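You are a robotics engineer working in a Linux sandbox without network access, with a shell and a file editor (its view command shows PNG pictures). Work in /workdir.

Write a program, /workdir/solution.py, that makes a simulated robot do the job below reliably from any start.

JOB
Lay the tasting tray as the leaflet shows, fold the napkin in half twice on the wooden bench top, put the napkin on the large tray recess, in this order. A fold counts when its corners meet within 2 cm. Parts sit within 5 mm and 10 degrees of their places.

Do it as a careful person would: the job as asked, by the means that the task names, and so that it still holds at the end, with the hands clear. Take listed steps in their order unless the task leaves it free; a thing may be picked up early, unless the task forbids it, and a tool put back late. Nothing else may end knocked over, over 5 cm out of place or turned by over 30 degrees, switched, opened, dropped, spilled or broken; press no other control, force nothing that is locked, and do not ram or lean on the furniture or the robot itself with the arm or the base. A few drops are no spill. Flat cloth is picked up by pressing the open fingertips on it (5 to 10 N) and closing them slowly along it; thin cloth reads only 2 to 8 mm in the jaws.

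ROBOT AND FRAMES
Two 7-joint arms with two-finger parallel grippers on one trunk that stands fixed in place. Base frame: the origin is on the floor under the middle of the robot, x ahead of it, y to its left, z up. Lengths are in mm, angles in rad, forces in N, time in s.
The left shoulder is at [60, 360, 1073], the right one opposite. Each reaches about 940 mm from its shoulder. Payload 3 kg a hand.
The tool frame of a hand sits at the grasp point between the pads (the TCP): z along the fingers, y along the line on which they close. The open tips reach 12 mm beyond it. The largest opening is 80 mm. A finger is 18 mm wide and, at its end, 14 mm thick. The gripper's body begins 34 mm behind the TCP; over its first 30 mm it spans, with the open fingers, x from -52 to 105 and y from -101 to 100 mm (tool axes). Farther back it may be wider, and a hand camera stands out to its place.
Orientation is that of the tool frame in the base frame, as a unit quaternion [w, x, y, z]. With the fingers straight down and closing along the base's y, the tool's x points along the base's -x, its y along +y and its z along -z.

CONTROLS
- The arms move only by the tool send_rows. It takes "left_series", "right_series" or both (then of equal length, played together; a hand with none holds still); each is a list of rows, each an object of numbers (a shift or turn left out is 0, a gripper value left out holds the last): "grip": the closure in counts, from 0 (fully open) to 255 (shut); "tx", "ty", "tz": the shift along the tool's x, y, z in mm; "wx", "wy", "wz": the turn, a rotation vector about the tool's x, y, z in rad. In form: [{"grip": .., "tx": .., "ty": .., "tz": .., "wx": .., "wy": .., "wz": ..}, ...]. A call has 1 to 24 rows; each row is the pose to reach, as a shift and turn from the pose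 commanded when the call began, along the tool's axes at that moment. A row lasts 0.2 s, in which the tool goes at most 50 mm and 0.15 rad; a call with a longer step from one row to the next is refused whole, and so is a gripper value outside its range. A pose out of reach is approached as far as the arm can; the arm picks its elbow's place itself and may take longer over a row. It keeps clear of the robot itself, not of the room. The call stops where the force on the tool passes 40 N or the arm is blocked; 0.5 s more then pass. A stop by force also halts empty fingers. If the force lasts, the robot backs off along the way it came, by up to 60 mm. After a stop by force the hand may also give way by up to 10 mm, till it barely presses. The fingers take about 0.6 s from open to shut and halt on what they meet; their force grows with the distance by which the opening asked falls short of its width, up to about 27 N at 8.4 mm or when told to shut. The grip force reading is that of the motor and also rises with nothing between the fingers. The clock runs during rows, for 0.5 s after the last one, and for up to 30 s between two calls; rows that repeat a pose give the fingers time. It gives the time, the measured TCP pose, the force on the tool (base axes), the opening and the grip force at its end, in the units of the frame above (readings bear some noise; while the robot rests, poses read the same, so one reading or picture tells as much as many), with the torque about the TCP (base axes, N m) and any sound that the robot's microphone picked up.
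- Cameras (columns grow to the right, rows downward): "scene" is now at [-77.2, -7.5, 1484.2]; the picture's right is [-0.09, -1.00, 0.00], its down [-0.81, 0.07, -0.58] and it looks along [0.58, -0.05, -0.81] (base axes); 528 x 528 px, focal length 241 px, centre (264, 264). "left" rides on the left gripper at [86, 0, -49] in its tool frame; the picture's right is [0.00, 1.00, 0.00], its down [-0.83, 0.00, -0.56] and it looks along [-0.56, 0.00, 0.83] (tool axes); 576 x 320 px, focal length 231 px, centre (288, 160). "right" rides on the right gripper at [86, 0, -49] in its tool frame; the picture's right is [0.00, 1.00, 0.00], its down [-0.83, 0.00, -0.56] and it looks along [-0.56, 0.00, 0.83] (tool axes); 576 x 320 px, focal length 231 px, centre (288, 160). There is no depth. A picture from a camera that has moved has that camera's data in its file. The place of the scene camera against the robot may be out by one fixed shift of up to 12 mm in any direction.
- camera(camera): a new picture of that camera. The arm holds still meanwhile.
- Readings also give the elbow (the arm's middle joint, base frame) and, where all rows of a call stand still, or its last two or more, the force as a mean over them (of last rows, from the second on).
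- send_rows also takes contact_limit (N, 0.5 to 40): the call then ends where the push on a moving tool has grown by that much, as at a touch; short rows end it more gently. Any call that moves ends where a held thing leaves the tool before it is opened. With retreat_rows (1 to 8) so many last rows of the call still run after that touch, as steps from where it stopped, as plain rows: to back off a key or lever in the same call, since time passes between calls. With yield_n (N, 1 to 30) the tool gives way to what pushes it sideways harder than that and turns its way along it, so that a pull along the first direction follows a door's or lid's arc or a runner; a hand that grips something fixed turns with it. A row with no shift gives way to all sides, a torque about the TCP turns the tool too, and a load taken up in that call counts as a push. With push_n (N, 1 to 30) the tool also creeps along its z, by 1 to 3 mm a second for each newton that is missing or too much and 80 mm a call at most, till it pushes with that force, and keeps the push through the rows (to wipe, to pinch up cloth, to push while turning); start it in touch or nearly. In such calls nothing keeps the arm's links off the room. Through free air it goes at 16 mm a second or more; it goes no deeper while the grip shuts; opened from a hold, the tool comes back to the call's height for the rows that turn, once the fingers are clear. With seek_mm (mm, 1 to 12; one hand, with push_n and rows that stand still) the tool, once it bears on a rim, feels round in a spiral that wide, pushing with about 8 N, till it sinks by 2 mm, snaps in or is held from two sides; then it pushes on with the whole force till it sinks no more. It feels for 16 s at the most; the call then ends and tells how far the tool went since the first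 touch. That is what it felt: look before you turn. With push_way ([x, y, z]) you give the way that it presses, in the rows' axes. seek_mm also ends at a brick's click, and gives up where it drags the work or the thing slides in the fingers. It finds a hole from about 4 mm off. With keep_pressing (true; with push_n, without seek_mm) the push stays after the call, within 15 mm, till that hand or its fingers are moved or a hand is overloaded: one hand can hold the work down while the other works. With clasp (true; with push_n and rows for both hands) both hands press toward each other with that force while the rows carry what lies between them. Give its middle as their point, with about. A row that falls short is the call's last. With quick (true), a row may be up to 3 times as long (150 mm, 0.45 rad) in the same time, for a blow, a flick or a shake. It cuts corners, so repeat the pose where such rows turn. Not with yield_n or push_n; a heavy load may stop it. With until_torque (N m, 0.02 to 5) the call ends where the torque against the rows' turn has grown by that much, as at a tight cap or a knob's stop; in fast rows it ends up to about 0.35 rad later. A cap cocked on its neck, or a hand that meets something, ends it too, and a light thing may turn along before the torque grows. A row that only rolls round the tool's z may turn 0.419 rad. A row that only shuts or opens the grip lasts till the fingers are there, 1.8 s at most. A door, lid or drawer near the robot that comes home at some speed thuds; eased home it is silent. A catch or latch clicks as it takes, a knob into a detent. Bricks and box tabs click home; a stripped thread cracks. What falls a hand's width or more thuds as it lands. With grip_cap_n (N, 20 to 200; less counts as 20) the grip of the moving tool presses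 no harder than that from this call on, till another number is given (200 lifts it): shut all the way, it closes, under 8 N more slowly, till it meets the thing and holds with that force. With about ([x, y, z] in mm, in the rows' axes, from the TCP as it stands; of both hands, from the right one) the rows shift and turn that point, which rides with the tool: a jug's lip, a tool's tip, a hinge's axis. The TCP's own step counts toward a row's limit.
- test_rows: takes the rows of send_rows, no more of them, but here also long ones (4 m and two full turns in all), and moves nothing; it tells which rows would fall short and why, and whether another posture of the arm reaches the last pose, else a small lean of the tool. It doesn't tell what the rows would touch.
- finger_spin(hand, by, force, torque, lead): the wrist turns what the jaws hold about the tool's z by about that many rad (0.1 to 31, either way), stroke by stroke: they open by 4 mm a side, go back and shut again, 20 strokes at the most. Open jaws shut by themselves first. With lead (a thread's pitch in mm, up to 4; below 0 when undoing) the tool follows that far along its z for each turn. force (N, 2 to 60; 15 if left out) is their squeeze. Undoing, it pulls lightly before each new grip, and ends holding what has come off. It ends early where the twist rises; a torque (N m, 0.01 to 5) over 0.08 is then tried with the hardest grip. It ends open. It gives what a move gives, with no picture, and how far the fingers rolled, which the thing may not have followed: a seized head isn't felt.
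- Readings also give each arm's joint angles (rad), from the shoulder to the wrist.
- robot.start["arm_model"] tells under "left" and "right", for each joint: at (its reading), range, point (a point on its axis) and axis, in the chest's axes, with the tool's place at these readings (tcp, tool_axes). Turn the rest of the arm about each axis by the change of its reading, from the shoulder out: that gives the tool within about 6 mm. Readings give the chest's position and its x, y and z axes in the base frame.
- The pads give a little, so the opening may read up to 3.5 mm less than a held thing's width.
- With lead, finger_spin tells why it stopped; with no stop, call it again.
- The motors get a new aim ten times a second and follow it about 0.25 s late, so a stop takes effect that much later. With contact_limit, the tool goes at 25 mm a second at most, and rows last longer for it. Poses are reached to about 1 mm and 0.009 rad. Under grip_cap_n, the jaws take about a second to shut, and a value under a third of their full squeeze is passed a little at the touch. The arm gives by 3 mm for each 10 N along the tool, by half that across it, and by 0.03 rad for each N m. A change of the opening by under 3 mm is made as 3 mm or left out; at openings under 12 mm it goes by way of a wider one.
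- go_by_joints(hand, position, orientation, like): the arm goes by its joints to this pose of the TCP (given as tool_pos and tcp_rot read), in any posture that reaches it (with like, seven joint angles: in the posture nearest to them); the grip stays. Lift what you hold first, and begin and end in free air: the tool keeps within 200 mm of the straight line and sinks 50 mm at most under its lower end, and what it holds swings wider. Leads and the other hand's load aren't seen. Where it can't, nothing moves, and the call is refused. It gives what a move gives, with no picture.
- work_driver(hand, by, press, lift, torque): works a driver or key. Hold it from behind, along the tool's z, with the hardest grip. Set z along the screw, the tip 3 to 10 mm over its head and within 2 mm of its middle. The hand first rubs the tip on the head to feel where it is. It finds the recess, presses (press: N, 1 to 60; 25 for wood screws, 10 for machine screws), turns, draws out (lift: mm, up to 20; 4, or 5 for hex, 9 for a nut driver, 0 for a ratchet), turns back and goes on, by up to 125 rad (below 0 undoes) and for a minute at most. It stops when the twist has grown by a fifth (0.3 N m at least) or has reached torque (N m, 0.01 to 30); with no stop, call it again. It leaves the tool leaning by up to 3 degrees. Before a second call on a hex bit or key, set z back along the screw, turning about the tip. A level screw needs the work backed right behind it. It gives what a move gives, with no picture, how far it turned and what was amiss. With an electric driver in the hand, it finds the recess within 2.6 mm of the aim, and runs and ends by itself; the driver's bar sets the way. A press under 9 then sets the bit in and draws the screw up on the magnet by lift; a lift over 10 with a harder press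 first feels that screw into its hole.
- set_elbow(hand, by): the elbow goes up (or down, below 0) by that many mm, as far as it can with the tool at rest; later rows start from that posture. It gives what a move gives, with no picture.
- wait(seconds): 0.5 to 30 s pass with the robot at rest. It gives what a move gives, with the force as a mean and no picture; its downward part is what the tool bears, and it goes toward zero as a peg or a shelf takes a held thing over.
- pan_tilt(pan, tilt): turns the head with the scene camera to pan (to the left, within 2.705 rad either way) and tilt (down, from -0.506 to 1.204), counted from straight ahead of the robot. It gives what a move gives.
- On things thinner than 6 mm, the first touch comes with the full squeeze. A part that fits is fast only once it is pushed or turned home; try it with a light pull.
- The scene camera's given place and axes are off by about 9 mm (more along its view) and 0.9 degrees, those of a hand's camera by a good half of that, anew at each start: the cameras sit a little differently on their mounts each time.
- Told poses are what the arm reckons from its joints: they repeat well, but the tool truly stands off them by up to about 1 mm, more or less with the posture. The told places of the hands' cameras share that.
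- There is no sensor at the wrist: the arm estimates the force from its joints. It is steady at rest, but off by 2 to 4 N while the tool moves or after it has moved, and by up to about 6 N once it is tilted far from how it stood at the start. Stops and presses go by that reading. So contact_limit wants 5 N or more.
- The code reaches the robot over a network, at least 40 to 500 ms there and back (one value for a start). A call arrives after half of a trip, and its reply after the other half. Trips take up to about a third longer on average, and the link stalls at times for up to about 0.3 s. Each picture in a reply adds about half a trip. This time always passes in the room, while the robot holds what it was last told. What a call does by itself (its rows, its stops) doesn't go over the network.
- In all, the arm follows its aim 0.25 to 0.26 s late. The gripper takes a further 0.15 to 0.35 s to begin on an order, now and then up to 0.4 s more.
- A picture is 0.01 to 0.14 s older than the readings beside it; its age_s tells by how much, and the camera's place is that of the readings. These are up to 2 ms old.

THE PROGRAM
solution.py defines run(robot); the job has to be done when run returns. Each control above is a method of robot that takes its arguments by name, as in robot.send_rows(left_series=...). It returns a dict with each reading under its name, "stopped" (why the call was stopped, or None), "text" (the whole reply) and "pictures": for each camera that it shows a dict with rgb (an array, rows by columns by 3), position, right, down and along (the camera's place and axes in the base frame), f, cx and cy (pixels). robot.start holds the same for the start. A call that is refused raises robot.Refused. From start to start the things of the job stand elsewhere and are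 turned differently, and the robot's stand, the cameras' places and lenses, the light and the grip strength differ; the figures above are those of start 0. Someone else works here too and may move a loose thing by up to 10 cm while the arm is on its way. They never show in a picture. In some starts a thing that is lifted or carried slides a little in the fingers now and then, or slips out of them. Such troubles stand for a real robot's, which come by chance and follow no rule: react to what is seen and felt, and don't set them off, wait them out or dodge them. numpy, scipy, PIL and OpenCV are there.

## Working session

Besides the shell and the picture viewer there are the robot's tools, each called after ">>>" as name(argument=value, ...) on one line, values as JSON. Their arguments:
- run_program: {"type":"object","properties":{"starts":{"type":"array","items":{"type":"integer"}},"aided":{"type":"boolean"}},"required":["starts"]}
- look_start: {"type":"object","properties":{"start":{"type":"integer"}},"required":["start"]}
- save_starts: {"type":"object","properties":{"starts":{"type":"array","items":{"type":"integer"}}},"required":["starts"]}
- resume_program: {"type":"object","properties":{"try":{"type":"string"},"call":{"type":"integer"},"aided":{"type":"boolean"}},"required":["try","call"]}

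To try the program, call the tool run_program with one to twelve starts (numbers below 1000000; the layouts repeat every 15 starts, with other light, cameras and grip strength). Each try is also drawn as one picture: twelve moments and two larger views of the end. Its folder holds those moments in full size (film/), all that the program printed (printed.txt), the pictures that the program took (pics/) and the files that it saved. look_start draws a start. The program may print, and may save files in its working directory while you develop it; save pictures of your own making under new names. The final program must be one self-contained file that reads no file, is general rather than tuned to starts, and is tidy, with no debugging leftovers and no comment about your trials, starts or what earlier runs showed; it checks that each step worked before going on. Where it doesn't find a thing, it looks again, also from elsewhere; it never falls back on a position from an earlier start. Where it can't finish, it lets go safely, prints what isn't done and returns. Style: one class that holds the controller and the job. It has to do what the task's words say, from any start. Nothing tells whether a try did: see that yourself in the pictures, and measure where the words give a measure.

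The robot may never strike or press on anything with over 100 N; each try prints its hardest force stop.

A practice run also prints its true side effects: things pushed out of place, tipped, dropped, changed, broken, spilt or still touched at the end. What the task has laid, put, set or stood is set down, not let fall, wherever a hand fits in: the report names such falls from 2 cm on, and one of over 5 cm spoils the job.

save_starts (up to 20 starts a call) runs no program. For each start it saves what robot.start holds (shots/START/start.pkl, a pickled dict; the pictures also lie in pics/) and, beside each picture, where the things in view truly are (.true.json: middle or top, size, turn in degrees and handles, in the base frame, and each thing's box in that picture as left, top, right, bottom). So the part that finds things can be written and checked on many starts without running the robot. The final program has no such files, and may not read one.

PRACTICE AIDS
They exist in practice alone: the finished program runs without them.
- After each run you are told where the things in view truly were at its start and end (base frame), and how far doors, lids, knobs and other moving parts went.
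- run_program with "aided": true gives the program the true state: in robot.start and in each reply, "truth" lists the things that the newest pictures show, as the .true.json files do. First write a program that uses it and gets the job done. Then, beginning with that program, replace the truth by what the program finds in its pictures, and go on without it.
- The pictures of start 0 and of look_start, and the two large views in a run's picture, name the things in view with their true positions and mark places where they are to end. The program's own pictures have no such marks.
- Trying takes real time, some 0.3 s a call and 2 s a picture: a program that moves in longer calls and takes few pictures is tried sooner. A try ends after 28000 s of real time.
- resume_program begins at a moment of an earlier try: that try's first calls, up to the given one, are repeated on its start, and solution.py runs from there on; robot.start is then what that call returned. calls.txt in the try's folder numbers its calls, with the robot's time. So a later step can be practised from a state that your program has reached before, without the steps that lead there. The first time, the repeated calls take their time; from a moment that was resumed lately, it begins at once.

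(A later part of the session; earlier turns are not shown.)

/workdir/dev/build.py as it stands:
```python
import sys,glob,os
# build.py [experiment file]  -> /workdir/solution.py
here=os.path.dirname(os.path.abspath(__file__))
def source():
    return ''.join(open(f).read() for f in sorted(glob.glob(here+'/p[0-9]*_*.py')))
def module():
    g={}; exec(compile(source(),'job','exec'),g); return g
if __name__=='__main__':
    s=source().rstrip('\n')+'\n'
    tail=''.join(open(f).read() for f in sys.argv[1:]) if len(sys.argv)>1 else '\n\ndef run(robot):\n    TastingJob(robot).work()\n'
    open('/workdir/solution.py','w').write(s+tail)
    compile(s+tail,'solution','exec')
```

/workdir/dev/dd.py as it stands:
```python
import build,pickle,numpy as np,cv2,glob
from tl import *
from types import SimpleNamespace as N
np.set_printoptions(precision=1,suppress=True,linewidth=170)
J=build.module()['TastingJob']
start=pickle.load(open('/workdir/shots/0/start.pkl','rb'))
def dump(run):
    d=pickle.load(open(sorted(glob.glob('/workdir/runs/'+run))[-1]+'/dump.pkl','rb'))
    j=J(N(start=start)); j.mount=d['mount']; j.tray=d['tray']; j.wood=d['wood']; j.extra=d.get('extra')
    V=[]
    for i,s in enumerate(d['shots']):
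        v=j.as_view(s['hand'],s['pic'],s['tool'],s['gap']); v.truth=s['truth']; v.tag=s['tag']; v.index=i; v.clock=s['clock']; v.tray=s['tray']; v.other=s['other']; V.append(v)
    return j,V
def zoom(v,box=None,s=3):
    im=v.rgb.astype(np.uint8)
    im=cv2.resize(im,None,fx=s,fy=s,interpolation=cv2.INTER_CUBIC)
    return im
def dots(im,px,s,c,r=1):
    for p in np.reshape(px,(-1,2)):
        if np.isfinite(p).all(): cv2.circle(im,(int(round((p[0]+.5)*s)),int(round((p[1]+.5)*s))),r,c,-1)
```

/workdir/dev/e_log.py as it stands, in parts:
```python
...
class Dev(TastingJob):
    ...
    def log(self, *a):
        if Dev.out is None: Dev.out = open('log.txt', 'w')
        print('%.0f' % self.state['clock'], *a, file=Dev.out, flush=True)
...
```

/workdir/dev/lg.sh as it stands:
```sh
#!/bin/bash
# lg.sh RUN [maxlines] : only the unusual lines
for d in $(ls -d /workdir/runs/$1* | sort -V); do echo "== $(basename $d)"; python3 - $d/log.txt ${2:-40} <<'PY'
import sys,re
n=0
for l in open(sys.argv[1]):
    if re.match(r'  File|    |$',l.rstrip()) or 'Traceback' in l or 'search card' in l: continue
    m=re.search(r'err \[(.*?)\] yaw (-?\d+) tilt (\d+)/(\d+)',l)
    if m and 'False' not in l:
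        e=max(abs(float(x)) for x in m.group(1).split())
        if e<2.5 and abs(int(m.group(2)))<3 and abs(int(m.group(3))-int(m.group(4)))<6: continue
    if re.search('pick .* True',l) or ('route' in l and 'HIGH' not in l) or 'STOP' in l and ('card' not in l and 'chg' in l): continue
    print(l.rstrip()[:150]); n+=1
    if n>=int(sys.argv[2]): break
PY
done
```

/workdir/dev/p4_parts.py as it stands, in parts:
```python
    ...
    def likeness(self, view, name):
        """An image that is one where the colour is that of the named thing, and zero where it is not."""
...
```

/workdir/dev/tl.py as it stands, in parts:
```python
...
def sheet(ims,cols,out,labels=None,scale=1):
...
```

>>> run_program(starts=[0,5,7,9,4,1,8,13], aided=true)

```text
start 0: the program ran to its end; ended at 730 s after 412 calls; force stops 0; side effects: none; picture: runs/020_start0/film.png
truly, at the start (base frame, mm): tasting tray middle [801.0, -197.0, 747.0], turned -90.0 degrees; flavour card middle [612.0, 190.0, 773.0], turned -82.0 degrees; iced petit four middle [612.0, -121.0, 763.0], turned -117.0 degrees; iced petit four middle [702.0, 166.0, 758.0], turned -60.0 degrees; iced petit four middle [611.0, -215.0, 763.0], turned 45.0 degrees; iced petit four middle [672.0, 90.0, 761.0], turned -90.0 degrees; cake fork middle [572.0, -366.0, 746.0], turned 0.0 degrees; cake fork middle [639.0, -364.0, 746.0], turned 15.0 degrees; napkin middle [824.0, 244.0, 758.0], its own corners [[816.0, 341.0, 741.0], [766.0, 268.0, 741.0], [832.0, 112.0, 741.0], [938.0, 290.0, 741.0]], 35% lying open; wooden bench top top [874.0, 370.0, 740.0], turned -90.0 degrees; large tray recess top [802.0, -95.0, 749.0], turned -90.0 degrees; clothes peg middle [642.0, 395.0, 748.0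], turned -10.0 degrees; sample plate middle [635.0, -83.0, 743.0], turned -90.0 degrees
truly, at the end (base frame, mm): tasting tray middle [801.0, -197.0, 747.0], turned -90.0 degrees; flavour card middle [879.0, -297.0, 782.0], turned -90.0 degrees; iced petit four middle [813.0, -240.0, 766.0], turned 180.0 degrees; iced petit four middle [814.0, -306.0, 767.0], turned 179.0 degrees; iced petit four middle [743.0, -239.0, 766.0], turned 0.0 degrees; iced petit four middle [743.0, -305.0, 766.0], turned 0.0 degrees; cake fork middle [777.0, -356.0, 755.0], turned -90.0 degrees; cake fork middle [778.0, -389.0, 755.0], turned -90.0 degrees; napkin middle [741.0, 216.0, 745.0], its own corners [[651.0, 128.0, 753.0], [623.0, 128.0, 741.0], [763.0, 384.0, 742.0], [768.0, 372.0, 747.0]], 44% lying open; wooden bench top top [874.0, 370.0, 740.0], turned -90.0 degrees; large tray recess top [802.0, -95.0, 749.0], turned -90.0 degrees; clothes peg middle [639.0, 397.0, 748.0], turned -8.0 degrees; sample plate middle [635.0, -83.0, 743.0], turned -90.0 degrees

start 5: the program ran to its end; ended at 894 s after 492 calls; force stops 2, the hardest at 40 N; side effects: none; picture: runs/020_start5/film.png
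truly, at the start (base frame, mm): tasting tray middle [815.0, -287.0, 747.0], turned -87.0 degrees; flavour card middle [618.0, 69.0, 773.0], turned -102.0 degrees; iced petit four middle [654.0, -252.0, 763.0], turned 78.0 degrees; iced petit four middle [626.0, -328.0, 764.0], turned -173.0 degrees; iced petit four middle [673.0, 92.0, 757.0], turned 168.0 degrees; iced petit four middle [585.0, -136.0, 762.0], turned -9.0 degrees; cake fork middle [563.0, -325.0, 746.0], turned 177.0 degrees; cake fork middle [659.0, -440.0, 746.0], turned 4.0 degrees; napkin middle [812.0, 108.0, 758.0], its own corners [[796.0, 202.0, 742.0], [768.0, 112.0, 741.0], [843.0, -27.0, 741.0], [853.0, 147.0, 745.0]], 27% lying open; wooden bench top top [874.0, 270.0, 740.0], turned -90.0 degrees; large tray recess top [811.0, -185.0, 749.0], turned -87.0 degrees; clothes peg middle [642.0, 295.0, 748.0], turned -10.0 degrees
truly, at the end (base frame, mm): tasting tray middle [815.0, -287.0, 747.0], turned -87.0 degrees; iced petit four middle [828.0, -330.0, 766.0], turned -178.0 degrees; iced petit four middle [833.0, -396.0, 767.0], turned 3.0 degrees; iced petit four middle [759.0, -334.0, 766.0], turned 3.0 degrees; iced petit four middle [763.0, -400.0, 766.0], turned -178.0 degrees; cake fork middle [800.0, -482.0, 755.0], turned -87.0 degrees; cake fork middle [800.0, -447.0, 755.0], turned -86.0 degrees; napkin middle [759.0, 112.0, 756.0], its own corners [[818.0, 172.0, 741.0], [805.0, 198.0, 747.0], [671.0, 86.0, 743.0], [656.0, -7.0, 741.0]], 34% lying open; wooden bench top top [874.0, 270.0, 740.0], turned -90.0 degrees; large tray recess top [810.0, -185.0, 749.0], turned -87.0 degrees; clothes peg middle [641.0, 296.0, 748.0], turned -10.0 degrees; sample plate middle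 [627.0, -195.0, 743.0], turned -90.0 degrees; teal t-shirt middle [818.0, 540.0, 742.0], its own corners (two of the hem, then the upper outer ends) [[587.0, 707.0, 742.0], [587.0, 374.0, 742.0], [933.0, 288.0, 743.0], [933.0, 792.0, 743.0]], the middle of its top edge [1021.0, 540.0, 742.0], 100% lying open; leaflet middle [1057.0, -94.0, 873.0], turned -88.0 degrees

start 7: the program ran to its end; ended at 639 s after 414 calls; force stops 0; side effects: none; picture: runs/020_start7/film.png
truly, at the start (base frame, mm): tasting tray middle [794.0, -167.0, 747.0], turned -90.0 degrees; flavour card middle [689.0, 221.0, 773.0], turned -78.0 degrees; iced petit four middle [616.0, -33.0, 763.0], turned -145.0 degrees; iced petit four middle [582.0, 67.0, 762.0], turned -64.0 degrees; iced petit four middle [627.0, -160.0, 763.0], turned -86.0 degrees; iced petit four middle [726.0, 131.0, 757.0], turned -85.0 degrees; cake fork middle [601.0, -288.0, 746.0], turned 2.0 degrees; cake fork middle [645.0, -303.0, 746.0], turned -1.0 degrees; napkin middle [820.0, 261.0, 756.0], its own corners [[786.0, 373.0, 741.0], [776.0, 286.0, 741.0], [840.0, 144.0, 741.0], [935.0, 329.0, 741.0]], 37% lying open; wooden bench top top [874.0, 420.0, 740.0], turned -90.0 degrees; large tray recess top [794.0, -65.0, 749.0], turned -90.0 degrees; sample plate middle [626.0, -45.0, 743.0], turned -89.0 degrees; clothes peg middle [642.0, 445.0, 748.0], turned -10.0 degrees
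truly, at the end (base frame, mm): tasting tray middle [797.0, -142.0, 747.0], turned -91.0 degrees; flavour card middle [873.0, -245.0, 782.0], turned -91.0 degrees; iced petit four middle [808.0, -186.0, 766.0], turned 179.0 degrees; iced petit four middle [806.0, -252.0, 767.0], turned 179.0 degrees; iced petit four middle [739.0, -184.0, 766.0], turned -91.0 degrees; iced petit four middle [737.0, -250.0, 766.0], turned 179.0 degrees; cake fork middle [771.0, -301.0, 755.0], turned -91.0 degrees; cake fork middle [773.0, -364.0, 746.0], turned -93.0 degrees; napkin middle [820.0, 261.0, 756.0], its own corners [[786.0, 373.0, 741.0], [776.0, 286.0, 741.0], [840.0, 144.0, 741.0], [935.0, 329.0, 741.0]], 37% lying open; wooden bench top top [874.0, 420.0, 740.0], turned -90.0 degrees; large tray recess top [799.0, -40.0, 749.0], turned -91.0 degrees; clothes peg middle [642.0, 445.0, 748.0], turned -10.0 degrees; sample plate middle [626.0, -45.0, 743.0], turned -89.0 degrees; leaflet middle [1024.0, -72.0, 873.0], turned -91.0 degrees

start 9: the program ran to its end; ended at 1069 s after 511 calls; force stops 1, the hardest at 40 N; side effects: none; picture: runs/020_start9/film.png
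truly, at the start (base frame, mm): tasting tray middle [803.0, -187.0, 747.0], turned -92.0 degrees; flavour card middle [727.0, 143.0, 773.0], turned -85.0 degrees; iced petit four middle [596.0, -117.0, 763.0], turned 27.0 degrees; iced petit four middle [669.0, 237.0, 758.0], turned -175.0 degrees; iced petit four middle [581.0, -205.0, 762.0], turned -153.0 degrees; iced petit four middle [602.0, 48.0, 763.0], turned 1.0 degrees; cake fork middle [600.0, -354.0, 746.0], turned -8.0 degrees; cake fork middle [650.0, -329.0, 746.0], turned -11.0 degrees; napkin middle [813.0, 230.0, 757.0], its own corners [[798.0, 333.0, 741.0], [767.0, 249.0, 741.0], [836.0, 89.0, 741.0], [922.0, 303.0, 741.0]], 35% lying open; wooden bench top top [874.0, 370.0, 740.0], turned -90.0 degrees; large tray recess top [806.0, -85.0, 749.0], turned -92.0 degrees; sample plate middle [627.0, -83.0, 743.0], turned -90.0 degrees; clothes peg middle [642.0, 395.0, 748.0], turned -10.0 degrees
truly, at the end (base frame, mm): tasting tray middle [803.0, -188.0, 747.0], turned -92.0 degrees; flavour card middle [879.0, -291.0, 782.0], turned -92.0 degrees; iced petit four middle [815.0, -230.0, 766.0], turned -2.0 degrees; iced petit four middle [813.0, -296.0, 767.0], turned 178.0 degrees; iced petit four middle [744.0, -228.0, 766.0], turned 179.0 degrees; iced petit four middle [742.0, -295.0, 766.0], turned -2.0 degrees; cake fork middle [775.0, -346.0, 755.0], turned -92.0 degrees; cake fork middle [774.0, -379.0, 755.0], turned -92.0 degrees; napkin middle [797.0, 218.0, 754.0], its own corners [[774.0, 157.0, 741.0], [650.0, 112.0, 745.0], [816.0, 206.0, 741.0], [823.0, 249.0, 741.0]], 36% lying open; wooden bench top top [874.0, 370.0, 740.0], turned -90.0 degrees; large tray recess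 top [806.0, -86.0, 749.0], turned -92.0 degrees; clothes peg middle [642.0, 395.0, 748.0], turned -10.0 degrees; sample plate middle [627.0, -84.0, 743.0], turned -90.0 degrees; teal t-shirt middle [819.0, 640.0, 742.0], its own corners (two of the hem, then the upper outer ends) [[587.0, 806.0, 742.0], [587.0, 473.0, 742.0], [933.0, 387.0, 742.0], [933.0, 892.0, 743.0]], the middle of its top edge [1021.0, 640.0, 742.0], 100% lying open; leaflet middle [1047.0, -115.0, 873.0], turned -91.0 degrees

start 4: the program ran to its end; ended at 1012 s after 494 calls; force stops 5, the hardest at 43 N; side effects: none; picture: runs/020_start4/film.png
truly, at the start (base frame, mm): tasting tray middle [800.0, -234.0, 747.0], turned -87.0 degrees; flavour card middle [593.0, 83.0, 773.0], turned -107.0 degrees; iced petit four middle [627.0, -184.0, 763.0], turned -86.0 degrees; iced petit four middle [728.0, 38.0, 758.0], turned -138.0 degrees; iced petit four middle [600.0, -265.0, 763.0], turned -76.0 degrees; iced petit four middle [575.0, -31.0, 761.0], turned -74.0 degrees; cake fork middle [597.0, -411.0, 746.0], turned 11.0 degrees; cake fork middle [645.0, -391.0, 746.0], turned 6.0 degrees; napkin middle [822.0, 156.0, 758.0], its own corners [[801.0, 248.0, 741.0], [767.0, 168.0, 741.0], [824.0, -15.0, 741.0], [858.0, 207.0, 743.0]], 31% lying open; wooden bench top top [874.0, 320.0, 740.0], turned -90.0 degrees; large tray recess top [794.0, -133.0, 749.0], turned -87.0 degrees; sample plate middle [627.0, -145.0, 743.0], turned -90.0 degrees; clothes peg middle [642.0, 345.0, 748.0], turned -10.0 degrees
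truly, at the end (base frame, mm): tasting tray middle [800.0, -235.0, 747.0], turned -87.0 degrees; napkin middle [713.0, 191.0, 754.0], its own corners [[621.0, 65.0, 741.0], [670.0, 190.0, 741.0], [839.0, 299.0, 742.0], [672.0, 244.0, 745.0]], 25% lying open; large tray recess top [794.0, -133.0, 749.0], turned -87.0 degrees; clothes peg middle [642.0, 345.0, 748.0], turned -10.0 degrees; sample plate middle [627.0, -145.0, 743.0], turned -90.0 degrees; teal t-shirt middle [818.0, 590.0, 742.0], its own corners (two of the hem, then the upper outer ends) [[587.0, 757.0, 742.0], [587.0, 424.0, 742.0], [933.0, 338.0, 743.0], [933.0, 842.0, 743.0]], the middle of its top edge [1021.0, 590.0, 742.0], 100% lying open; leaflet middle [1058.0, -50.0, 873.0], turned -89.0 degrees

start 1: the program ran to its end; ended at 1121 s after 526 calls; force stops 4, the hardest at 40 N; side effects: none; picture: runs/020_start1/film.png
truly, at the start (base frame, mm): tasting tray middle [841.0, -161.0, 747.0], turned -91.0 degrees; flavour card middle [689.0, 194.0, 773.0], turned -77.0 degrees; iced petit four middle [628.0, -146.0, 763.0], turned 91.0 degrees; iced petit four middle [603.0, 19.0, 761.0], turned -89.0 degrees; iced petit four middle [671.0, -231.0, 763.0], turned 85.0 degrees; iced petit four middle [628.0, -49.0, 763.0], turned 78.0 degrees; cake fork middle [594.0, -339.0, 746.0], turned 163.0 degrees; cake fork middle [692.0, -365.0, 746.0], turned 1.0 degrees; napkin middle [769.0, 231.0, 757.0], its own corners [[746.0, 321.0, 742.0], [732.0, 242.0, 749.0], [831.0, 117.0, 741.0], [781.0, 278.0, 761.0]], 25% lying open; wooden bench top top [874.0, 370.0, 740.0], turned -90.0 degrees; large tray recess top [843.0, -59.0, 749.0], turned -91.0 degrees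; clothes peg middle [642.0, 395.0, 748.0], turned -10.0 degrees; sample plate middle [654.0, -90.0, 743.0], turned -91.0 degrees
truly, at the end (base frame, mm): tasting tray middle [841.0, -161.0, 747.0], turned -91.0 degrees; iced petit four middle [853.0, -204.0, 766.0], turned 89.0 degrees; iced petit four middle [853.0, -271.0, 767.0], turned 179.0 degrees; iced petit four middle [783.0, -203.0, 766.0], turned -1.0 degrees; iced petit four middle [782.0, -269.0, 766.0], turned 88.0 degrees; cake fork middle [816.0, -320.0, 755.0], turned -91.0 degrees; napkin middle [823.0, 198.0, 746.0], its own corners [[643.0, 164.0, 741.0], [777.0, 82.0, 749.0], [934.0, 288.0, 762.0], [831.0, 369.0, 741.0]], 63% lying open; wooden bench top top [874.0, 370.0, 740.0], turned -90.0 degrees; large tray recess top [843.0, -59.0, 749.0], turned -91.0 degrees; sample plate middle [654.0, -90.0, 743.0], turned -92.0 degrees; clothes peg middle [646.0, 394.0, 748.0], turned -8.0 degrees; leaflet middle [1085.0, -53.0, 873.0], turned -90.0 degrees; teal t-shirt middle [819.0, 640.0, 742.0], its own corners (two of the hem, then the upper outer ends) [[587.0, 806.0, 742.0], [587.0, 473.0, 742.0], [933.0, 387.0, 743.0], [933.0, 892.0, 743.0]], the middle of its top edge [1021.0, 640.0, 742.0], 100% lying open

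start 8: the program ran to its end; ended at 1093 s after 515 calls; force stops 0; side effects: none; picture: runs/020_start8/film.png
truly, at the start (base frame, mm): tasting tray middle [808.0, -216.0, 747.0], turned -89.0 degrees; flavour card middle [621.0, 129.0, 773.0], turned -114.0 degrees; iced petit four middle [597.0, 26.0, 763.0], turned -76.0 degrees; iced petit four middle [692.0, 211.0, 758.0], turned -57.0 degrees; iced petit four middle [608.0, -232.0, 763.0], turned 130.0 degrees; iced petit four middle [617.0, -125.0, 763.0], turned -164.0 degrees; cake fork middle [601.0, -367.0, 746.0], turned 8.0 degrees; cake fork middle [655.0, -343.0, 746.0], turned -1.0 degrees; napkin middle [818.0, 253.0, 755.0], its own corners [[824.0, 341.0, 742.0], [795.0, 259.0, 741.0], [839.0, 111.0, 742.0], [912.0, 281.0, 741.0]], 26% lying open; wooden bench top top [874.0, 370.0, 740.0], turned -90.0 degrees; large tray recess top [806.0, -114.0, 749.0], turned -89.0 degrees; clothes peg middle [642.0, 395.0, 748.0], turned -10.0 degrees; sample plate middle [624.0, -100.0, 743.0], turned -87.0 degrees
truly, at the end (base frame, mm): tasting tray middle [807.0, -216.0, 747.0], turned -89.0 degrees; flavour card middle [887.0, -315.0, 782.0], turned -89.0 degrees; iced petit four middle [820.0, -259.0, 766.0], turned -179.0 degrees; iced petit four middle [820.0, -325.0, 767.0], turned -179.0 degrees; iced petit four middle [749.0, -261.0, 766.0], turned -90.0 degrees; iced petit four middle [751.0, -326.0, 766.0], turned 1.0 degrees; cake fork middle [786.0, -375.0, 755.0], turned -89.0 degrees; cake fork middle [787.0, -410.0, 755.0], turned -89.0 degrees; napkin middle [780.0, 203.0, 755.0], its own corners [[781.0, 182.0, 741.0], [633.0, 127.0, 741.0],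 [767.0, 110.0, 744.0], [870.0, 235.0, 744.0]], 27% lying open; wooden bench top top [874.0, 370.0, 740.0], turned -90.0 degrees; large tray recess top [806.0, -114.0, 749.0], turned -89.0 degrees; clothes peg middle [642.0, 395.0, 748.0], turned -10.0 degrees; sample plate middle [624.0, -100.0, 743.0], turned -87.0 degrees; teal t-shirt middle [819.0, 640.0, 742.0], its own corners (two of the hem, then the upper outer ends) [[587.0, 806.0, 742.0], [587.0, 473.0, 742.0], [933.0, 387.0, 743.0], [933.0, 892.0, 743.0]], the middle of its top edge [1021.0, 640.0, 742.0], 100% lying open; leaflet middle [1071.0, -86.0, 873.0], turned -87.0 degrees

start 13: the program ran to its end; ended at 978 s after 541 calls; force stops 3, the hardest at 40 N; side effects: none; picture: runs/020_start13/film.png
truly, at the start (base frame, mm): tasting tray middle [823.0, -244.0, 747.0], turned -87.0 degrees; flavour card middle [622.0, 136.0, 773.0], turned -87.0 degrees; iced petit four middle [598.0, -51.0, 763.0], turned 70.0 degrees; iced petit four middle [684.0, 110.0, 758.0], turned -48.0 degrees; iced petit four middle [650.0, -261.0, 763.0], turned 79.0 degrees; iced petit four middle [647.0, -119.0, 763.0], turned -26.0 degrees; cake fork middle [560.0, -189.0, 746.0], turned 180.0 degrees; cake fork middle [610.0, -376.0, 746.0], turned 153.0 degrees; napkin middle [808.0, 211.0, 757.0], its own corners [[813.0, 298.0, 742.0], [771.0, 222.0, 741.0], [844.0, 76.0, 741.0], [897.0, 252.0, 741.0]], 26% lying open; wooden bench top top [874.0, 320.0, 740.0], turned -90.0 degrees; large tray recess top [817.0, -142.0, 749.0], turned -87.0 degrees; sample plate middle [627.0, -145.0, 743.0], turned -90.0 degrees; clothes peg middle [642.0, 345.0, 748.0], turned -10.0 degrees
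truly, at the end (base frame, mm): tasting tray middle [823.0, -244.0, 747.0], turned -87.0 degrees; iced petit four middle [839.0, -286.0, 766.0], turned -177.0 degrees; iced petit four middle [768.0, -291.0, 766.0], turned -177.0 degrees; napkin middle [710.0, 246.0, 757.0], its own corners [[743.0, 207.0, 742.0], [708.0, 272.0, 745.0], [695.0, 222.0, 741.0], [682.0, 143.0, 741.0]], 20% lying open; wooden bench top top [874.0, 320.0, 740.0], turned -90.0 degrees; large tray recess top [817.0, -142.0, 749.0], turned -87.0 degrees; clothes peg middle [642.0, 345.0, 748.0], turned -10.0 degrees; sample plate middle [627.0, -145.0, 743.0], turned -90.0 degrees; teal t-shirt middle [819.0, 590.0, 742.0], its own corners (two of the hem, then the upper outer ends) [[587.0, 756.0, 742.0], [587.0, 423.0, 742.0], [933.0, 337.0, 743.0], [933.0, 842.0, 743.0]], the middle of its top edge [1021.0, 590.0, 742.0], 100% lying open
```

```bash
cd /workdir/dev; cat > nl.sh <<'EOF'
# nl.sh RUNPREFIX [regex]: the napkin part of the logs, short
for d in $(ls -d /workdir/runs/$1* | sort -V); do echo "== $(basename $d)"; if grep -q LAID $d/log.txt; then sed -n '/LAID/,$p' $d/log.txt; else grep -q inspect $d/log.txt && tail -2 $d/log.txt || cat $d/log.txt; fi | grep -E "${2:-pinch |hangs|NOTE|MARK|Trouble|Error|SHORT|STOP}" | grep -v "shot.*pinch" | grep -v "^  *raise" | sed 's/, /,/g; s/  */ /g; s/\[ /[/g; s/array//g' | cut -c1-${3:-120}; done
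EOF
bash nl.sh 020
```

```text
== 020_start0
544 pinch left True [789.8 164.8 754.2] yaw 26 pitch -0 gap 44.0 -> 2.0
557 hangs [139.4 -12.4 -361.2]
584 pinch right True [609. 153.7 754.1] yaw 74 pitch 0 gap 44.0 -> 2.4
626 pinch left True [754.8 229.4 753.7] yaw -42 pitch 0 gap 44.0 -> 2.0
631 SHORT {'left': (([753.9, 401.4,1042.2]),([757.7, 413.1,1045.1]),([-0.2, 0.5, 0.2, 1.4,-0.1, 1.2,-1.5])),'right': (([
631 NOTE a hand that held the napkin was stopped
649 SHORT {'left': (([760.6,415.7,835.7]),([756. ,405.9,833.6]),([-0.2, 0.8, 0.1, 1.6,-0.2, 0.8,-1.5])),'right': (([573.
659 MARK spread
679 pinch left True [740.2 431.2 754. ] yaw -84 pitch -0 gap 44.0 -> 9.5
692 pinch right True [557.6 224.9 754.1] yaw -1 pitch 0 gap 44.0 -> 10.9
729 MARK fold1
== 020_start1
520 pinch left True [825.3 101.3 755.1] yaw -75 pitch 8 gap 44.0 -> 2.4
535 hangs [-49. 4.1 -317.1]
564 pinch right True [639.8 212. 754.4] yaw 13 pitch 15 gap 44.0 -> 1.9
596 STOP row 7 (left hand): F passed its limit a z [(843.4,[0.7,-1.1,-0.2])]
596 pinch left False [772.5 258. 843.4] yaw -26 pitch 0 gap 44.0 -> 44.0
596 NOTE the pinch at the napkin's second corner caught nothing
635 pinch left True [830.1 122.9 755.5] yaw -39 pitch 8 gap 44.0 -> 6.5
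649 hangs [25.9 -2.3 -305.1]
693 pinch left True [831. 359.3 753.7] yaw -157 pitch -0 gap 44.0 -> 3.2
707 hangs [146.8 -12.9 -365.1]
728 SHORT {'right': (([638.1,199.9,862.4]),([640.4,252.6,799.8]),([0.8, 1. ,-0. , 1. ,-0. , 0.9, 0.3]))}
728 pinch right False [638.1 199.9 862.4] yaw 29 pitch 9 gap 44.0 -> 44.0
728 NOTE the pinch at the napkin's first corner caught nothing
764 pinch left True [714.2 296.1 755.3] yaw -216 pitch -0 gap 44.0 -> 3.5
779 hangs [141.9 -13. -361.5]
795 NOTE the trailing corner is not clean
826 pinch left True [685.3 396.7 769. ] yaw -92 pitch 0 gap 44.0 -> 1.9
840 hangs [-27.6 2.4 -369.1]
855 NOTE the trailing corner is not clean
886 STOP row 8 (left hand): F passed its limit a z [(752.6,[1.7,0.0,-0.2])]
886 pinch left True [654. 200. 752.6] yaw 23 pitch 0 gap 44.0 -> 11.6
900 hangs [145. -12.5 -361.3]
916 NOTE the trailing corner is not clean
950 pinch left True [638.3 341.6 754.8] yaw -74 pitch 0 gap 44.0 -> 3.5
964 hangs [24.1 -2.2 -265. ]
1006 pinch left True [682.7 261.8 754.1] yaw -31 pitch 0 gap 44.0 -> 4.6
1020 hangs [142.8 -12.6 -363.1]
1049 pinch right True [587.1 156.7 754.4] yaw 36 pitch 0 gap 44.0 -> 1.9
1070 STOP row 4 (left hand): F passed its limit a z [(791.9,[0.6,0.1,0.7])]
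1094 pinch left True [763.3 282.9 753.5] yaw -55 pitch 0 gap 44.0 -> 2.4
<run_path>.TastingJob.Trouble: the napkin could not be spread
== 020_start4
567 pinch left True [804.5 73.1 754.2] yaw 20 pitch 8 gap 44.0 -> 1.9
582 hangs [136.1 -11.8 -358.6]
599 NOTE the trailing corner is not clean
630 pinch left True [566.9 110.1 753.6] yaw 59 pitch 0 gap 44.0 -> 2.2
645 hangs [141.6 -12.4 -359.1]
662 NOTE the trailing corner is not clean
700 pinch left True [670.3 218.1 755.5] yaw -222 pitch 0 gap 44.0 -> 2.9
714 hangs [-2.8 0.1 -227.1]
752 STOP row 10 (left hand): F passed its limit z [(751.8,[-4.0,1.8,4.6])]
752 pinch left True [621.4 138.8 751.8] yaw 6 pitch -0 gap 44.0 -> 2.4
765 hangs [17.9 -1.7 -385.1]
793 pinch right True [634.5 86.7 753.6] yaw 47 pitch 0 gap 44.0 -> 2.2
810 STOP row 5 (left hand): F passed its limit a z [(794.0,[0.0,1.5,-1.4])]
810 NOTE a hand that held the napkin was stopped
812 STOP row 4 (left hand): F passed its limit a z [(788.6,[-0.3,1.2,-3.9]),(784.7,[0.3,0.3,0.3])]
840 STOP row 8 (left hand): F passed its limit a z [(765.5,[-3.6,2.3,3.5])]
840 pinch left True [714.6 -22. 765.5] yaw -33 pitch -0 gap 44.0 -> 10.9
854 hangs [142.9 -12.9 -358.9]
871 NOTE the trailing corner is not clean
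895 STOP row 3 (left hand): F passed its limit a z [(765.4,[-2.6,1.5,2.9])]
895 pinch left False [701.5 -34.7 765.4] yaw -15 pitch -0 gap 44.0 -> 43.5
895 NOTE the pinch at the napkin's rim caught nothing
921 pinch left True [788. 13.6 755.2] yaw -51 pitch 8 gap 44.0 -> 1.9
934 hangs [4.9 -0.5 -271.4]
976 pinch left True [625.5 173.4 753.9] yaw -31 pitch 0 gap 44.0 -> 8.2
990 hangs [60.8 -5.3 -387.1]
1006 NOTE the trailing corner is not clean
<run_path>.TastingJob.Trouble: the napkin could not be spread
== 020_start5
462 pinch left True [802.4 27.5 755.1] yaw 37 pitch 15 gap 44.0 -> 2.1
475 hangs [143.7 -12.4 -359. ]
490 NOTE the trailing corner is not clean
516 pinch left True [673.3 222.1 753.4] yaw -20 pitch 0 gap 44.0 -> 2.1
528 hangs [-55.8 4.8 -335.1]
560 pinch right True [661. 51.1 754.4] yaw 12 pitch -0 gap 44.0 -> 2.1
576 STOP row 5 (left hand): F passed its limit a z [(790.4,[-0.5,0.8,1.6])]
576 NOTE a hand that held the napkin was stopped
608 pinch left True [773.5 64.6 753.2] yaw -0 pitch -0 gap 44.0 -> 2.0
621 hangs [46.8 -4.3 -289.4]
664 pinch left True [724.7 67.6 754.2] yaw 130 pitch -0 gap 44.0 -> 7.7
667 SHORT {'left': (([726.1, 76.2,905.3]),([600.6, 6.9,1210.4]),([-0.4, 1.4, 1.5, 1.3,-1.4, 1.5,-3.6]))}
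667 NOTE a hand that held the napkin was stopped
700 pinch left True [714.2 75.4 755.1] yaw 97 pitch -0 gap 44.0 -> 8.7
714 hangs [144. -12.4 -359.1]
728 NOTE the trailing corner is not clean
758 STOP row 8 (left hand): F passed its limit a z [(752.0,[-0.3,-0.3,2.3])]
758 pinch left True [614. 191.4 752. ] yaw -1 pitch -0 gap 44.0 -> 12.0
770 hangs [53.1 -4.6 -421.3]
810 pinch left True [737. 155.2 757.3] yaw -223 pitch 0 gap 44.0 -> 5.5
822 hangs [142.3 -12.5 -359. ]
839 SHORT {'right': (([642.2, 33.1,888.9]),([635.2,146.4,885.5]),([0.6, 0.9, 0. , 1.2,-0.1, 1.3,-0.2]))}
840 SHORT {'right': (([637.2, 49.8,887. ]),([617.7,128.9,878. ]),([0.6, 0.8, 0.1, 1.3,-0.1, 1.2,-0.1]))}
841 SHORT {'right': (([634.8, 55.1,885.6]),([601.4,112.6,866.4]),([0.6, 0.8, 0.1, 1.3,-0.1, 1.2,-0.1]))}
843 NOTE the trailing corner is not clean
868 pinch left True [763.8 262. 753.7] yaw -109 pitch 0 gap 44.0 -> 2.2
880 hangs [-7.9 0.6 -297.8]
<run_path>.TastingJob.Trouble: the napkin could not be spread
== 020_start7
<run_path>.TastingJob.Trouble: the outer fork does not sit in its place
== 020_start8
590 pinch left True [887.7 243. 755.3] yaw -12 pitch 15 gap 44.0 -> 2.2
604 hangs [132.8 -11.8 -353.3]
620 NOTE the trailing corner is not clean
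657 pinch left True [539.8 220.3 753.2] yaw 4 pitch 0 gap 44.0 -> 2.2
671 hangs [41.9 -3.6 -273.1]
714 pinch left True [663.3 148.3 757.1] yaw -11 pitch 0 gap 44.0 -> 9.5
727 hangs [131.9 -11.8 -353.4]
745 SHORT {'right': (([636.5,125.3,886.2]),([618.2,231.7,877. ]),([0.7, 1.1, 0. , 0.8,-0. , 1.5,-0.1]))}
746 SHORT {'right': (([636.3,125.8,886.4]),([601.9,215.4,865.4]),([0.7, 1.1, 0. , 0.8,-0. , 1.5,-0.1]))}
748 SHORT {'right': (([634.9,127.8,884.4]),([587.3,200.8,849.9]),([0.7, 1.1, 0. , 0.8,-0. , 1.4,-0.1]))}
748 NOTE the napkin's corner is not where it was laid
783 pinch left True [802. 239.5 754.4] yaw -217 pitch -0 gap 44.0 -> 9.0
796 hangs [49.8 -4.3 -219. ]
838 STOP row 9 (left hand): the held thing left the tool; the comman z [(755.9,[2.3,-0.6,0.9])]
838 pinch left True [708.6 206.4 755.9] yaw -163 pitch -0 gap 44.0 -> 5.9
852 hangs [134. -11.8 -355.2]
873 SHORT {'right': (([620. ,134.5,870.9]),([612.5,248.3,798.5]),([0.7, 0.8, 0. , 1.3,-0. , 1. , 0.1]))}
873 pinch right False [620. 134.5 870.9] yaw 35 pitch 1 gap 44.0 -> 44.0
873 NOTE the pinch at the napkin's first corner caught nothing
909 pinch left True [674.6 232.9 753.7] yaw 93 pitch 0 gap 44.0 -> 3.1
924 hangs [131.2 -11.6 -353.5]
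940 NOTE the trailing corner is not clean
974 pinch left True [744.3 244.9 754.4] yaw -223 pitch 0 gap 44.0 -> 9.8
988 hangs [45.8 -3.9 -365.5]
1017 pinch right True [661.5 121. 754.4] yaw 31 pitch 0 gap 44.0 -> 9.5
1022 STOP row 17 (left hand): the held thing left the tool; the comma z [(994.7,[2.1,1.2,0.2]),(985.8,[0.9,1.2,1.0])]
1022 NOTE the napkin slipped out of the fingers
1063 pinch left True [562.6 256.4 753.8] yaw -53 pitch 0 gap 44.0 -> 2.5
1077 hangs [-51.5 4.5 -285.4]
<run_path>.TastingJob.Trouble: the napkin could not be spread
== 020_start9
596 pinch left True [914.5 215.7 756.1] yaw -4 pitch 30 gap 44.0 -> 4.1
610 hangs [-26.5 2.3 -301.2]
650 pinch left True [707.7 198.3 753.8] yaw 102 pitch 0 gap 44.0 -> 2.0
665 hangs [7.4 -0.7 -365.4]
681 NOTE the trailing corner is not clean
716 pinch left True [664.4 108.3 753.3] yaw 30 pitch -0 gap 44.0 -> 2.0
730 hangs [-44.8 3.9 -439.2]
776 pinch left True [738.5 152.7 754.1] yaw 114 pitch 0 gap 44.0 -> 2.3
792 hangs [140.5 -12.9 -359.2]
808 NOTE the trailing corner is not clean
848 pinch left True [624.2 137.4 754.1] yaw 88 pitch -0 gap 44.0 -> 2.6
863 hangs [-48.1 4.2 -311.3]
909 pinch left True [731.4 146.5 754. ] yaw 81 pitch 0 gap 44.0 -> 2.3
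923 hangs [142.7 -12.6 -359.2]
940 NOTE the trailing corner is not clean
977 pinch left True [753.8 317.5 754.3] yaw -167 pitch -0 gap 44.0 -> 8.7
991 hangs [44.1 -3.9 -307.2]
1035 pinch left True [746. 133.5 753.9] yaw -227 pitch -0 gap 44.0 -> 2.3
1049 hangs [-47.9 3.2 -281.3]
<run_path>.TastingJob.Trouble: the napkin could not be spread
== 020_start13
498 pinch left True [885.1 166.6 757. ] yaw -4 pitch 23 gap 44.0 -> 2.4
511 hangs [138.1 -12.5 -355.1]
526 NOTE the trailing corner is not clean
564 pinch left True [741.2 304.4 754.4] yaw -171 pitch 0 gap 44.0 -> 4.1
576 hangs [136.2 -11.8 -355.2]
601 STOP row 5 (right hand): F passed its limit z [(752.0,[-1.2,2.0,1.4])]
601 pinch right False [576.6 93.4 752. ] yaw 65 pitch -0 gap 44.0 -> 29.8
601 NOTE the pinch at the napkin's first corner caught nothing
630 pinch left True [573.9 91.2 752.2] yaw 57 pitch 0 gap 44.0 -> 1.9
644 hangs [29.3 -2.7 -397.1]
678 pinch left True [665.1 102.3 753.2] yaw 33 pitch 0 gap 44.0 -> 1.9
690 hangs [25. -2.2 -365.3]
704 NOTE the trailing corner is not clean
732 pinch left True [669.3 47.9 753.4] yaw 49 pitch 0 gap 44.0 -> 2.9
744 hangs [46. -4. -379.3]
775 pinch right True [670. 58.4 754.5] yaw 14 pitch 1 gap 44.0 -> 1.9
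789 STOP row 5 (left hand): F passed its limit a z [(791.1,[-0.6,-1.6,1.1])]
789 NOTE a hand that held the napkin was stopped
790 STOP row 2 (left hand): F passed its limit a z [(790.5,[-8.3,0.7,9.5]),(841.1,[1.1,2.3,-0.6])]
817 pinch left True [816. 102.3 754.9] yaw -18 pitch 8 gap 44.0 -> 2.2
830 hangs [132.9 -11.7 -353.2]
846 SHORT {'right': (([630.2,101.7,885. ]),([607.8,170.5,876.9]),([0.7, 0.9, 0. , 1.1,-0. , 1.3,-0.1]))}
847 SHORT {'right': (([629.5,102.6,884.2]),([591.5,154.2,865.3]),([0.7, 0.9, 0. , 1.1,-0. , 1.2,-0.1]))}
853 SHORT {'right': (([606.3,182.7,845.4]),([637.6,231.2,798.5]),([0.7, 0.8, 0.1, 1.5,-0.1, 0.4,-0. ]))}
853 pinch right False [606.3 182.7 845.4] yaw 48 pitch 20 gap 44.0 -> 44.2
853 NOTE the pinch at the napkin's first corner caught nothing
885 pinch left True [696. 279.1 754.4] yaw -73 pitch 0 gap 44.0 -> 5.5
897 hangs [135.7 -11.9 -355.3]
912 NOTE the trailing corner is not clean
946 pinch left True [765.8 218.9 755.6] yaw -174 pitch 0 gap 44.0 -> 7.2
958 hangs [133.6 -11.6 -355.2]
973 NOTE the trailing corner is not clean
<run_path>.TastingJob.Trouble: the napkin could not be spread
```

```bash
cd /workdir/dev; python3 - <<'EOF'
from dd import *
ims=[];lab=[]
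for run in ('020_start0','020_start9','020_start13','020_start4'):
    j,V=dump(run)
    for v in [v for v in V if v.tag.startswith('lowest')][:5]:
        im=v.rgb.astype(np.uint8).copy(); L=j.likeness(v,'napkin')>0.4
        im[L&~cv2.erode(L.astype(np.uint8),np.ones((3,3),np.uint8)).astype(bool)]=(255,0,0)
        ims.append(im[::-1,::-1].copy()); lab.append('%s %d t%.0f'%(run[9:],v.index,v.clock))
sheet(ims,4,'/tmp/a.png',lab,0.7)
EOF
./lg.sh 020_start7 40 | tail -25
```

```text
== 020_start7
146   STOP row 21 (right hand): F changed by as mu z [(776.6, [1.8, -1.0, 1.3])]
155 seated raspberry False [ 0.8 -0.2  4.3] 0.94 err [-0.4 -0.2  1.2] yaw -0 tilt 7/3
356   STOP row 12 (right hand): F changed by as mu z [(799.2, [1.4, 0.5, 0.1])]
360   card before release [  67.3 -100.7   34.1] 18 [  63.6 -101.4   47.7]
418 seated inner fork False [-1.6  0.6  3. ] 0.73 err [-0.4 -0.8  1.2] yaw 1 tilt 0/4
487   carried outer fork 11.3 err [ 1.1 -0.   0.6] yaw -0 tilt 9/0
503 seated outer fork False [0. 0. 0.] 0.00 err [-2.4 28.2  8.9] yaw 2 tilt 0/0
540   STOP row 16 (right hand): F changed by as mu z [(766.4, [1.0, -0.5, 1.3])]
541 pick outer fork right False cost 1.5 [26.   0.   9.5] pitch 0 lean 0 gap 34.9 0.1
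559   STOP row 18 (right hand): F changed by as mu z [(766.6, [1.2, -1.6, 0.1])]
560 pick outer fork right False cost 1.1 [26.   0.   9.5] pitch 0 lean 0 gap 34.4 0.1
578   STOP row 17 (right hand): F changed by as mu z [(766.6, [2.2, -0.5, -1.2])]
579 pick outer fork right False cost 1.1 [26.   0.   9.5] pitch 0 lean 0 gap 34.9 0.1
598   STOP row 18 (right hand): F changed by as mu z [(766.6, [2.7, -1.8, 1.8])]
599 pick outer fork right False cost 0.9 [26.   0.   9.5] pitch 0 lean 0 gap 34.9 0.1
616   STOP row 17 (right hand): F changed by as mu z [(766.6, [1.7, -1.1, -0.4])]
617 pick outer fork right False cost 1.0 [26.   0.   9.5] pitch 0 lean 0 gap 34.6 0.1
638   STOP row 17 (right hand): F changed by as mu z [(766.4, [2.9, -0.7, 0.3])]
639 pick outer fork right False cost 1.0 [26.   0.   9.5] pitch 0 lean 0 gap 34.9 0.0
<run_path>.TastingJob.Trouble: the outer fork does not sit in its place
```

View /tmp/a.png

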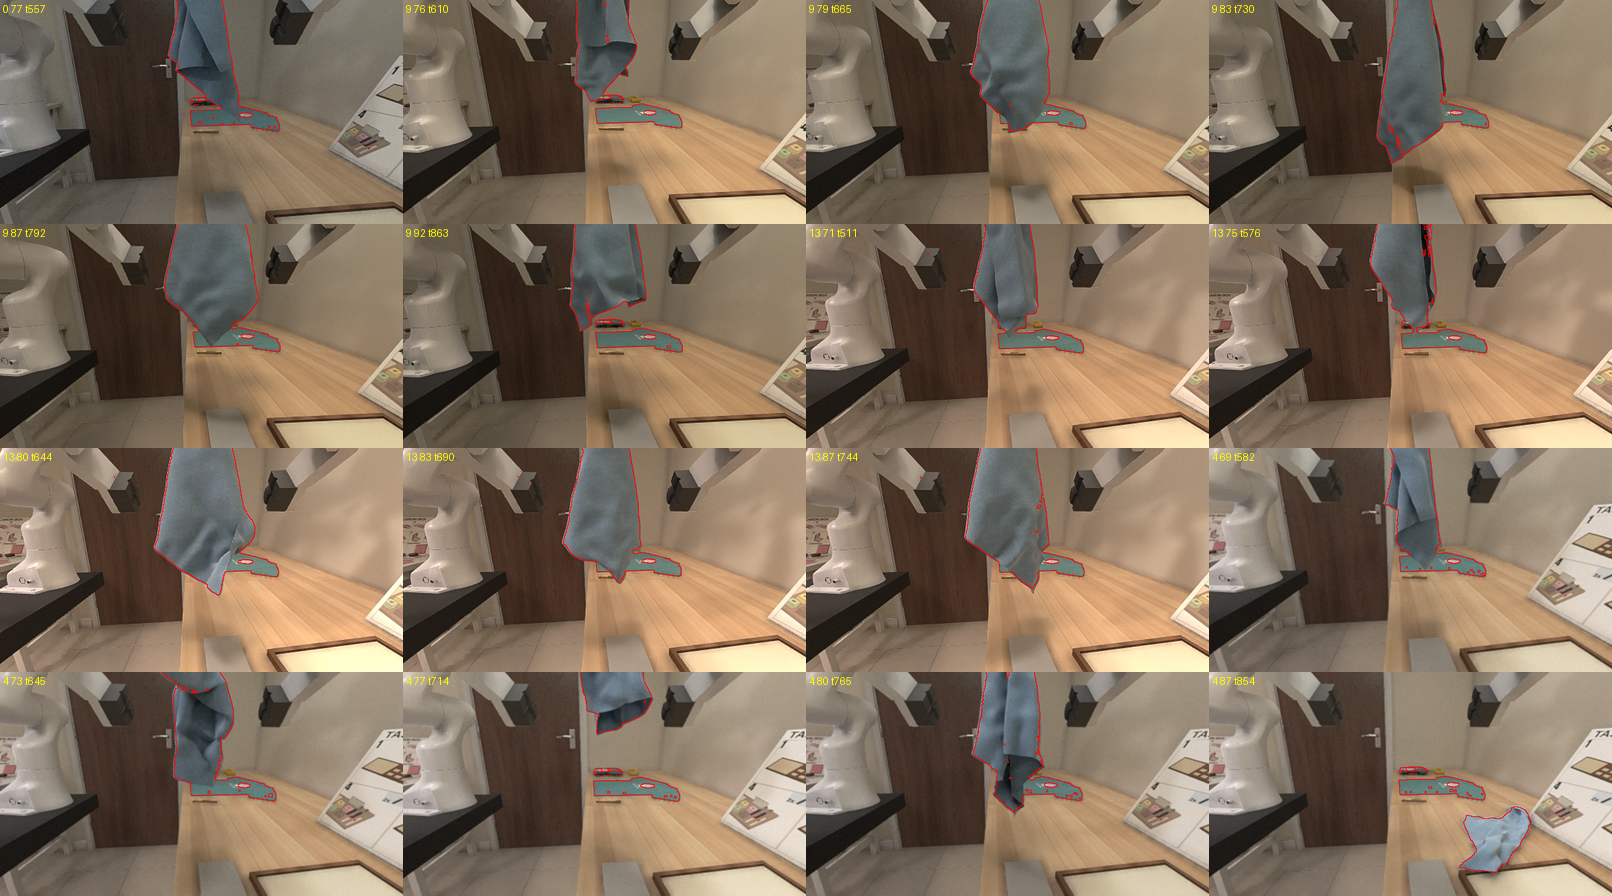

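```bash
cd /workdir/dev; awk '$1>=418 && $1<=505' ../runs/020_start7/log.txt | cut -c1-160; python3 - <<'EOF'
from dd import *
j,V=dump('020_start7')
for v in V:
    if 400<v.clock<520:
        T=[t for t in v.truth if 'tasting' in t['name']]; F=[(t['centre'],t['tilt']) for t in v.truth if 'fork' in t['name']]
        print(v.index,round(v.clock),v.tag[:20],T and T[0]['centre'],F)
EOF
python3 - <<'EOF'
from dd import *
ims=[];lab=[]
for run in ('020_start0','020_start9','020_start13','020_start4','020_start1'):
    j,V=dump(run)
    for v in [v for v in V if v.tag.startswith('see_corner/take_two')][:5]:
        im=v.rgb.astype(np.uint8).copy()
        ims.append(im[::-1,::-1].copy()); lab.append('%s %d t%.0f %s'%(run[9:],v.index,v.clock,v.hand))
sheet(ims[:20],4,'/tmp/a.png',lab,0.7)
EOF
```

```text
418 seated inner fork False [-1.6  0.6  3. ] 0.73 err [-0.4 -0.8  1.2] yaw 1 tilt 0/4
426 inspect inner fork [ 744.4 -326.4  755.5] 0.78 err [ 0.4 -1.4  0.2] yaw 0 tilt 0/1
441 pick inner fork right True cost 1.3 [26.3  0.  10.8] pitch 0 lean 0 gap 11.3 18.2
441   route inner fork 8 top 25  cpu 0.3
443   carried inner fork 11.3 err [0.4 0.  0.5] yaw 0 tilt 0/0
455 seated inner fork True [-0.5  0.2  1.7] 0.91 err [-0.3 -0.1  0.7] yaw 1 tilt 0/2
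462 inspect outer fork [ 645.  -330.2  745.1] 1.00 err [ 0.5 -0.2 -0.9] yaw -0 tilt 0/0
478 pick outer fork right True cost 0.7 [25.7  0.   9.7] pitch 0 lean 0 gap 11.3 18.2
478   route outer fork 41 top 18  cpu 0.3
487   carried outer fork 11.3 err [ 1.1 -0.   0.6] yaw -0 tilt 9/0
503 seated outer fork False [0. 0. 0.] 0.00 err [-2.4 28.2  8.9] yaw 2 tilt 0/0
59 405 carry/put_down/put_d [794.0, -167.0, 747.0] [([771.0, -326.0, 774.0], 2), ([645.0, -303.0, 746.0], 0)]
60 405 put_down/put_down/la [794.0, -167.0, 747.0] [([771.0, -326.0, 774.0], 2), ([645.0, -303.0, 746.0], 0)]
61 415 look_at_seat/check_s [794.0, -167.0, 747.0] [([771.0, -325.0, 755.0], 0), ([645.0, -303.0, 746.0], 0)]
62 418 look_at_seat/check_s [794.0, -167.0, 747.0] [([771.0, -325.0, 755.0], 0), ([645.0, -303.0, 746.0], 0)]
63 421 inspect/inspect/lay [794.0, -167.0, 747.0] [([771.0, -325.0, 755.0], 0), ([645.0, -303.0, 746.0], 0)]
64 426 inspect/inspect/lay [794.0, -167.0, 747.0] [([771.0, -325.0, 755.0], 0), ([645.0, -303.0, 746.0], 0)]
65 431 pick/pick/lay/lay_tr [794.0, -167.0, 747.0] [([771.0, -325.0, 755.0], 0), ([645.0, -303.0, 746.0], 0)]
66 443 carry/put_down/put_d [794.0, -167.0, 747.0] [([772.0, -327.0, 769.0], 0), ([645.0, -303.0, 746.0], 0)]
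67 443 put_down/put_down/la [794.0, -167.0, 747.0] [([772.0, -327.0, 769.0], 0), ([645.0, -303.0, 746.0], 0)]
68 452 look_at_seat/check_s [794.0, -167.0, 747.0] [([772.0, -326.0, 755.0], 0), ([645.0, -303.0, 746.0], 0)]
69 455 look_at_seat/check_s [794.0, -167.0, 747.0] [([772.0, -326.0, 755.0], 0), ([645.0, -303.0, 746.0], 0)]
70 458 inspect/inspect/lay [794.0, -167.0, 747.0] [([772.0, -326.0, 755.0], 0), ([645.0, -303.0, 746.0], 0)]
71 462 inspect/inspect/lay [794.0, -167.0, 747.0] [([772.0, -326.0, 755.0], 0), ([645.0, -303.0, 746.0], 0)]
72 468 pick/pick/lay/lay_tr [794.0, -167.0, 747.0] [([772.0, -326.0, 755.0], 0), ([645.0, -303.0, 746.0], 0)]
73 487 carry/put_down/put_d [797.0, -144.0, 747.0] [([771.0, -303.0, 755.0], 0), ([771.0, -361.0, 767.0], 9)]
74 487 put_down/put_down/la [797.0, -144.0, 747.0] [([771.0, -303.0, 755.0], 0), ([771.0, -361.0, 767.0], 9)]
75 498 look_at_seat/check_s [797.0, -142.0, 747.0] [([771.0, -301.0, 755.0], 0), ([773.0, -364.0, 746.0], 0)]
76 501 look_at_seat/check_s [797.0, -142.0, 747.0] [([771.0, -301.0, 755.0], 0), ([773.0, -364.0, 746.0], 0)]
77 503 refind_tray/look_at_ [797.0, -142.0, 747.0] [([771.0, -301.0, 755.0], 0), ([773.0, -364.0, 746.0], 0)]
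78 506 inspect/inspect/lay [797.0, -142.0, 747.0] [([771.0, -301.0, 755.0], 0), ([773.0, -364.0, 746.0], 0)]
79 510 inspect/inspect/lay [797.0, -142.0, 747.0] [([771.0, -301.0, 755.0], 0), ([773.0, -364.0, 746.0], 0)]
80 516 inspect/inspect/lay [797.0, -142.0, 747.0] [([771.0, -301.0, 755.0], 0), ([773.0, -364.0, 746.0], 0)]
```

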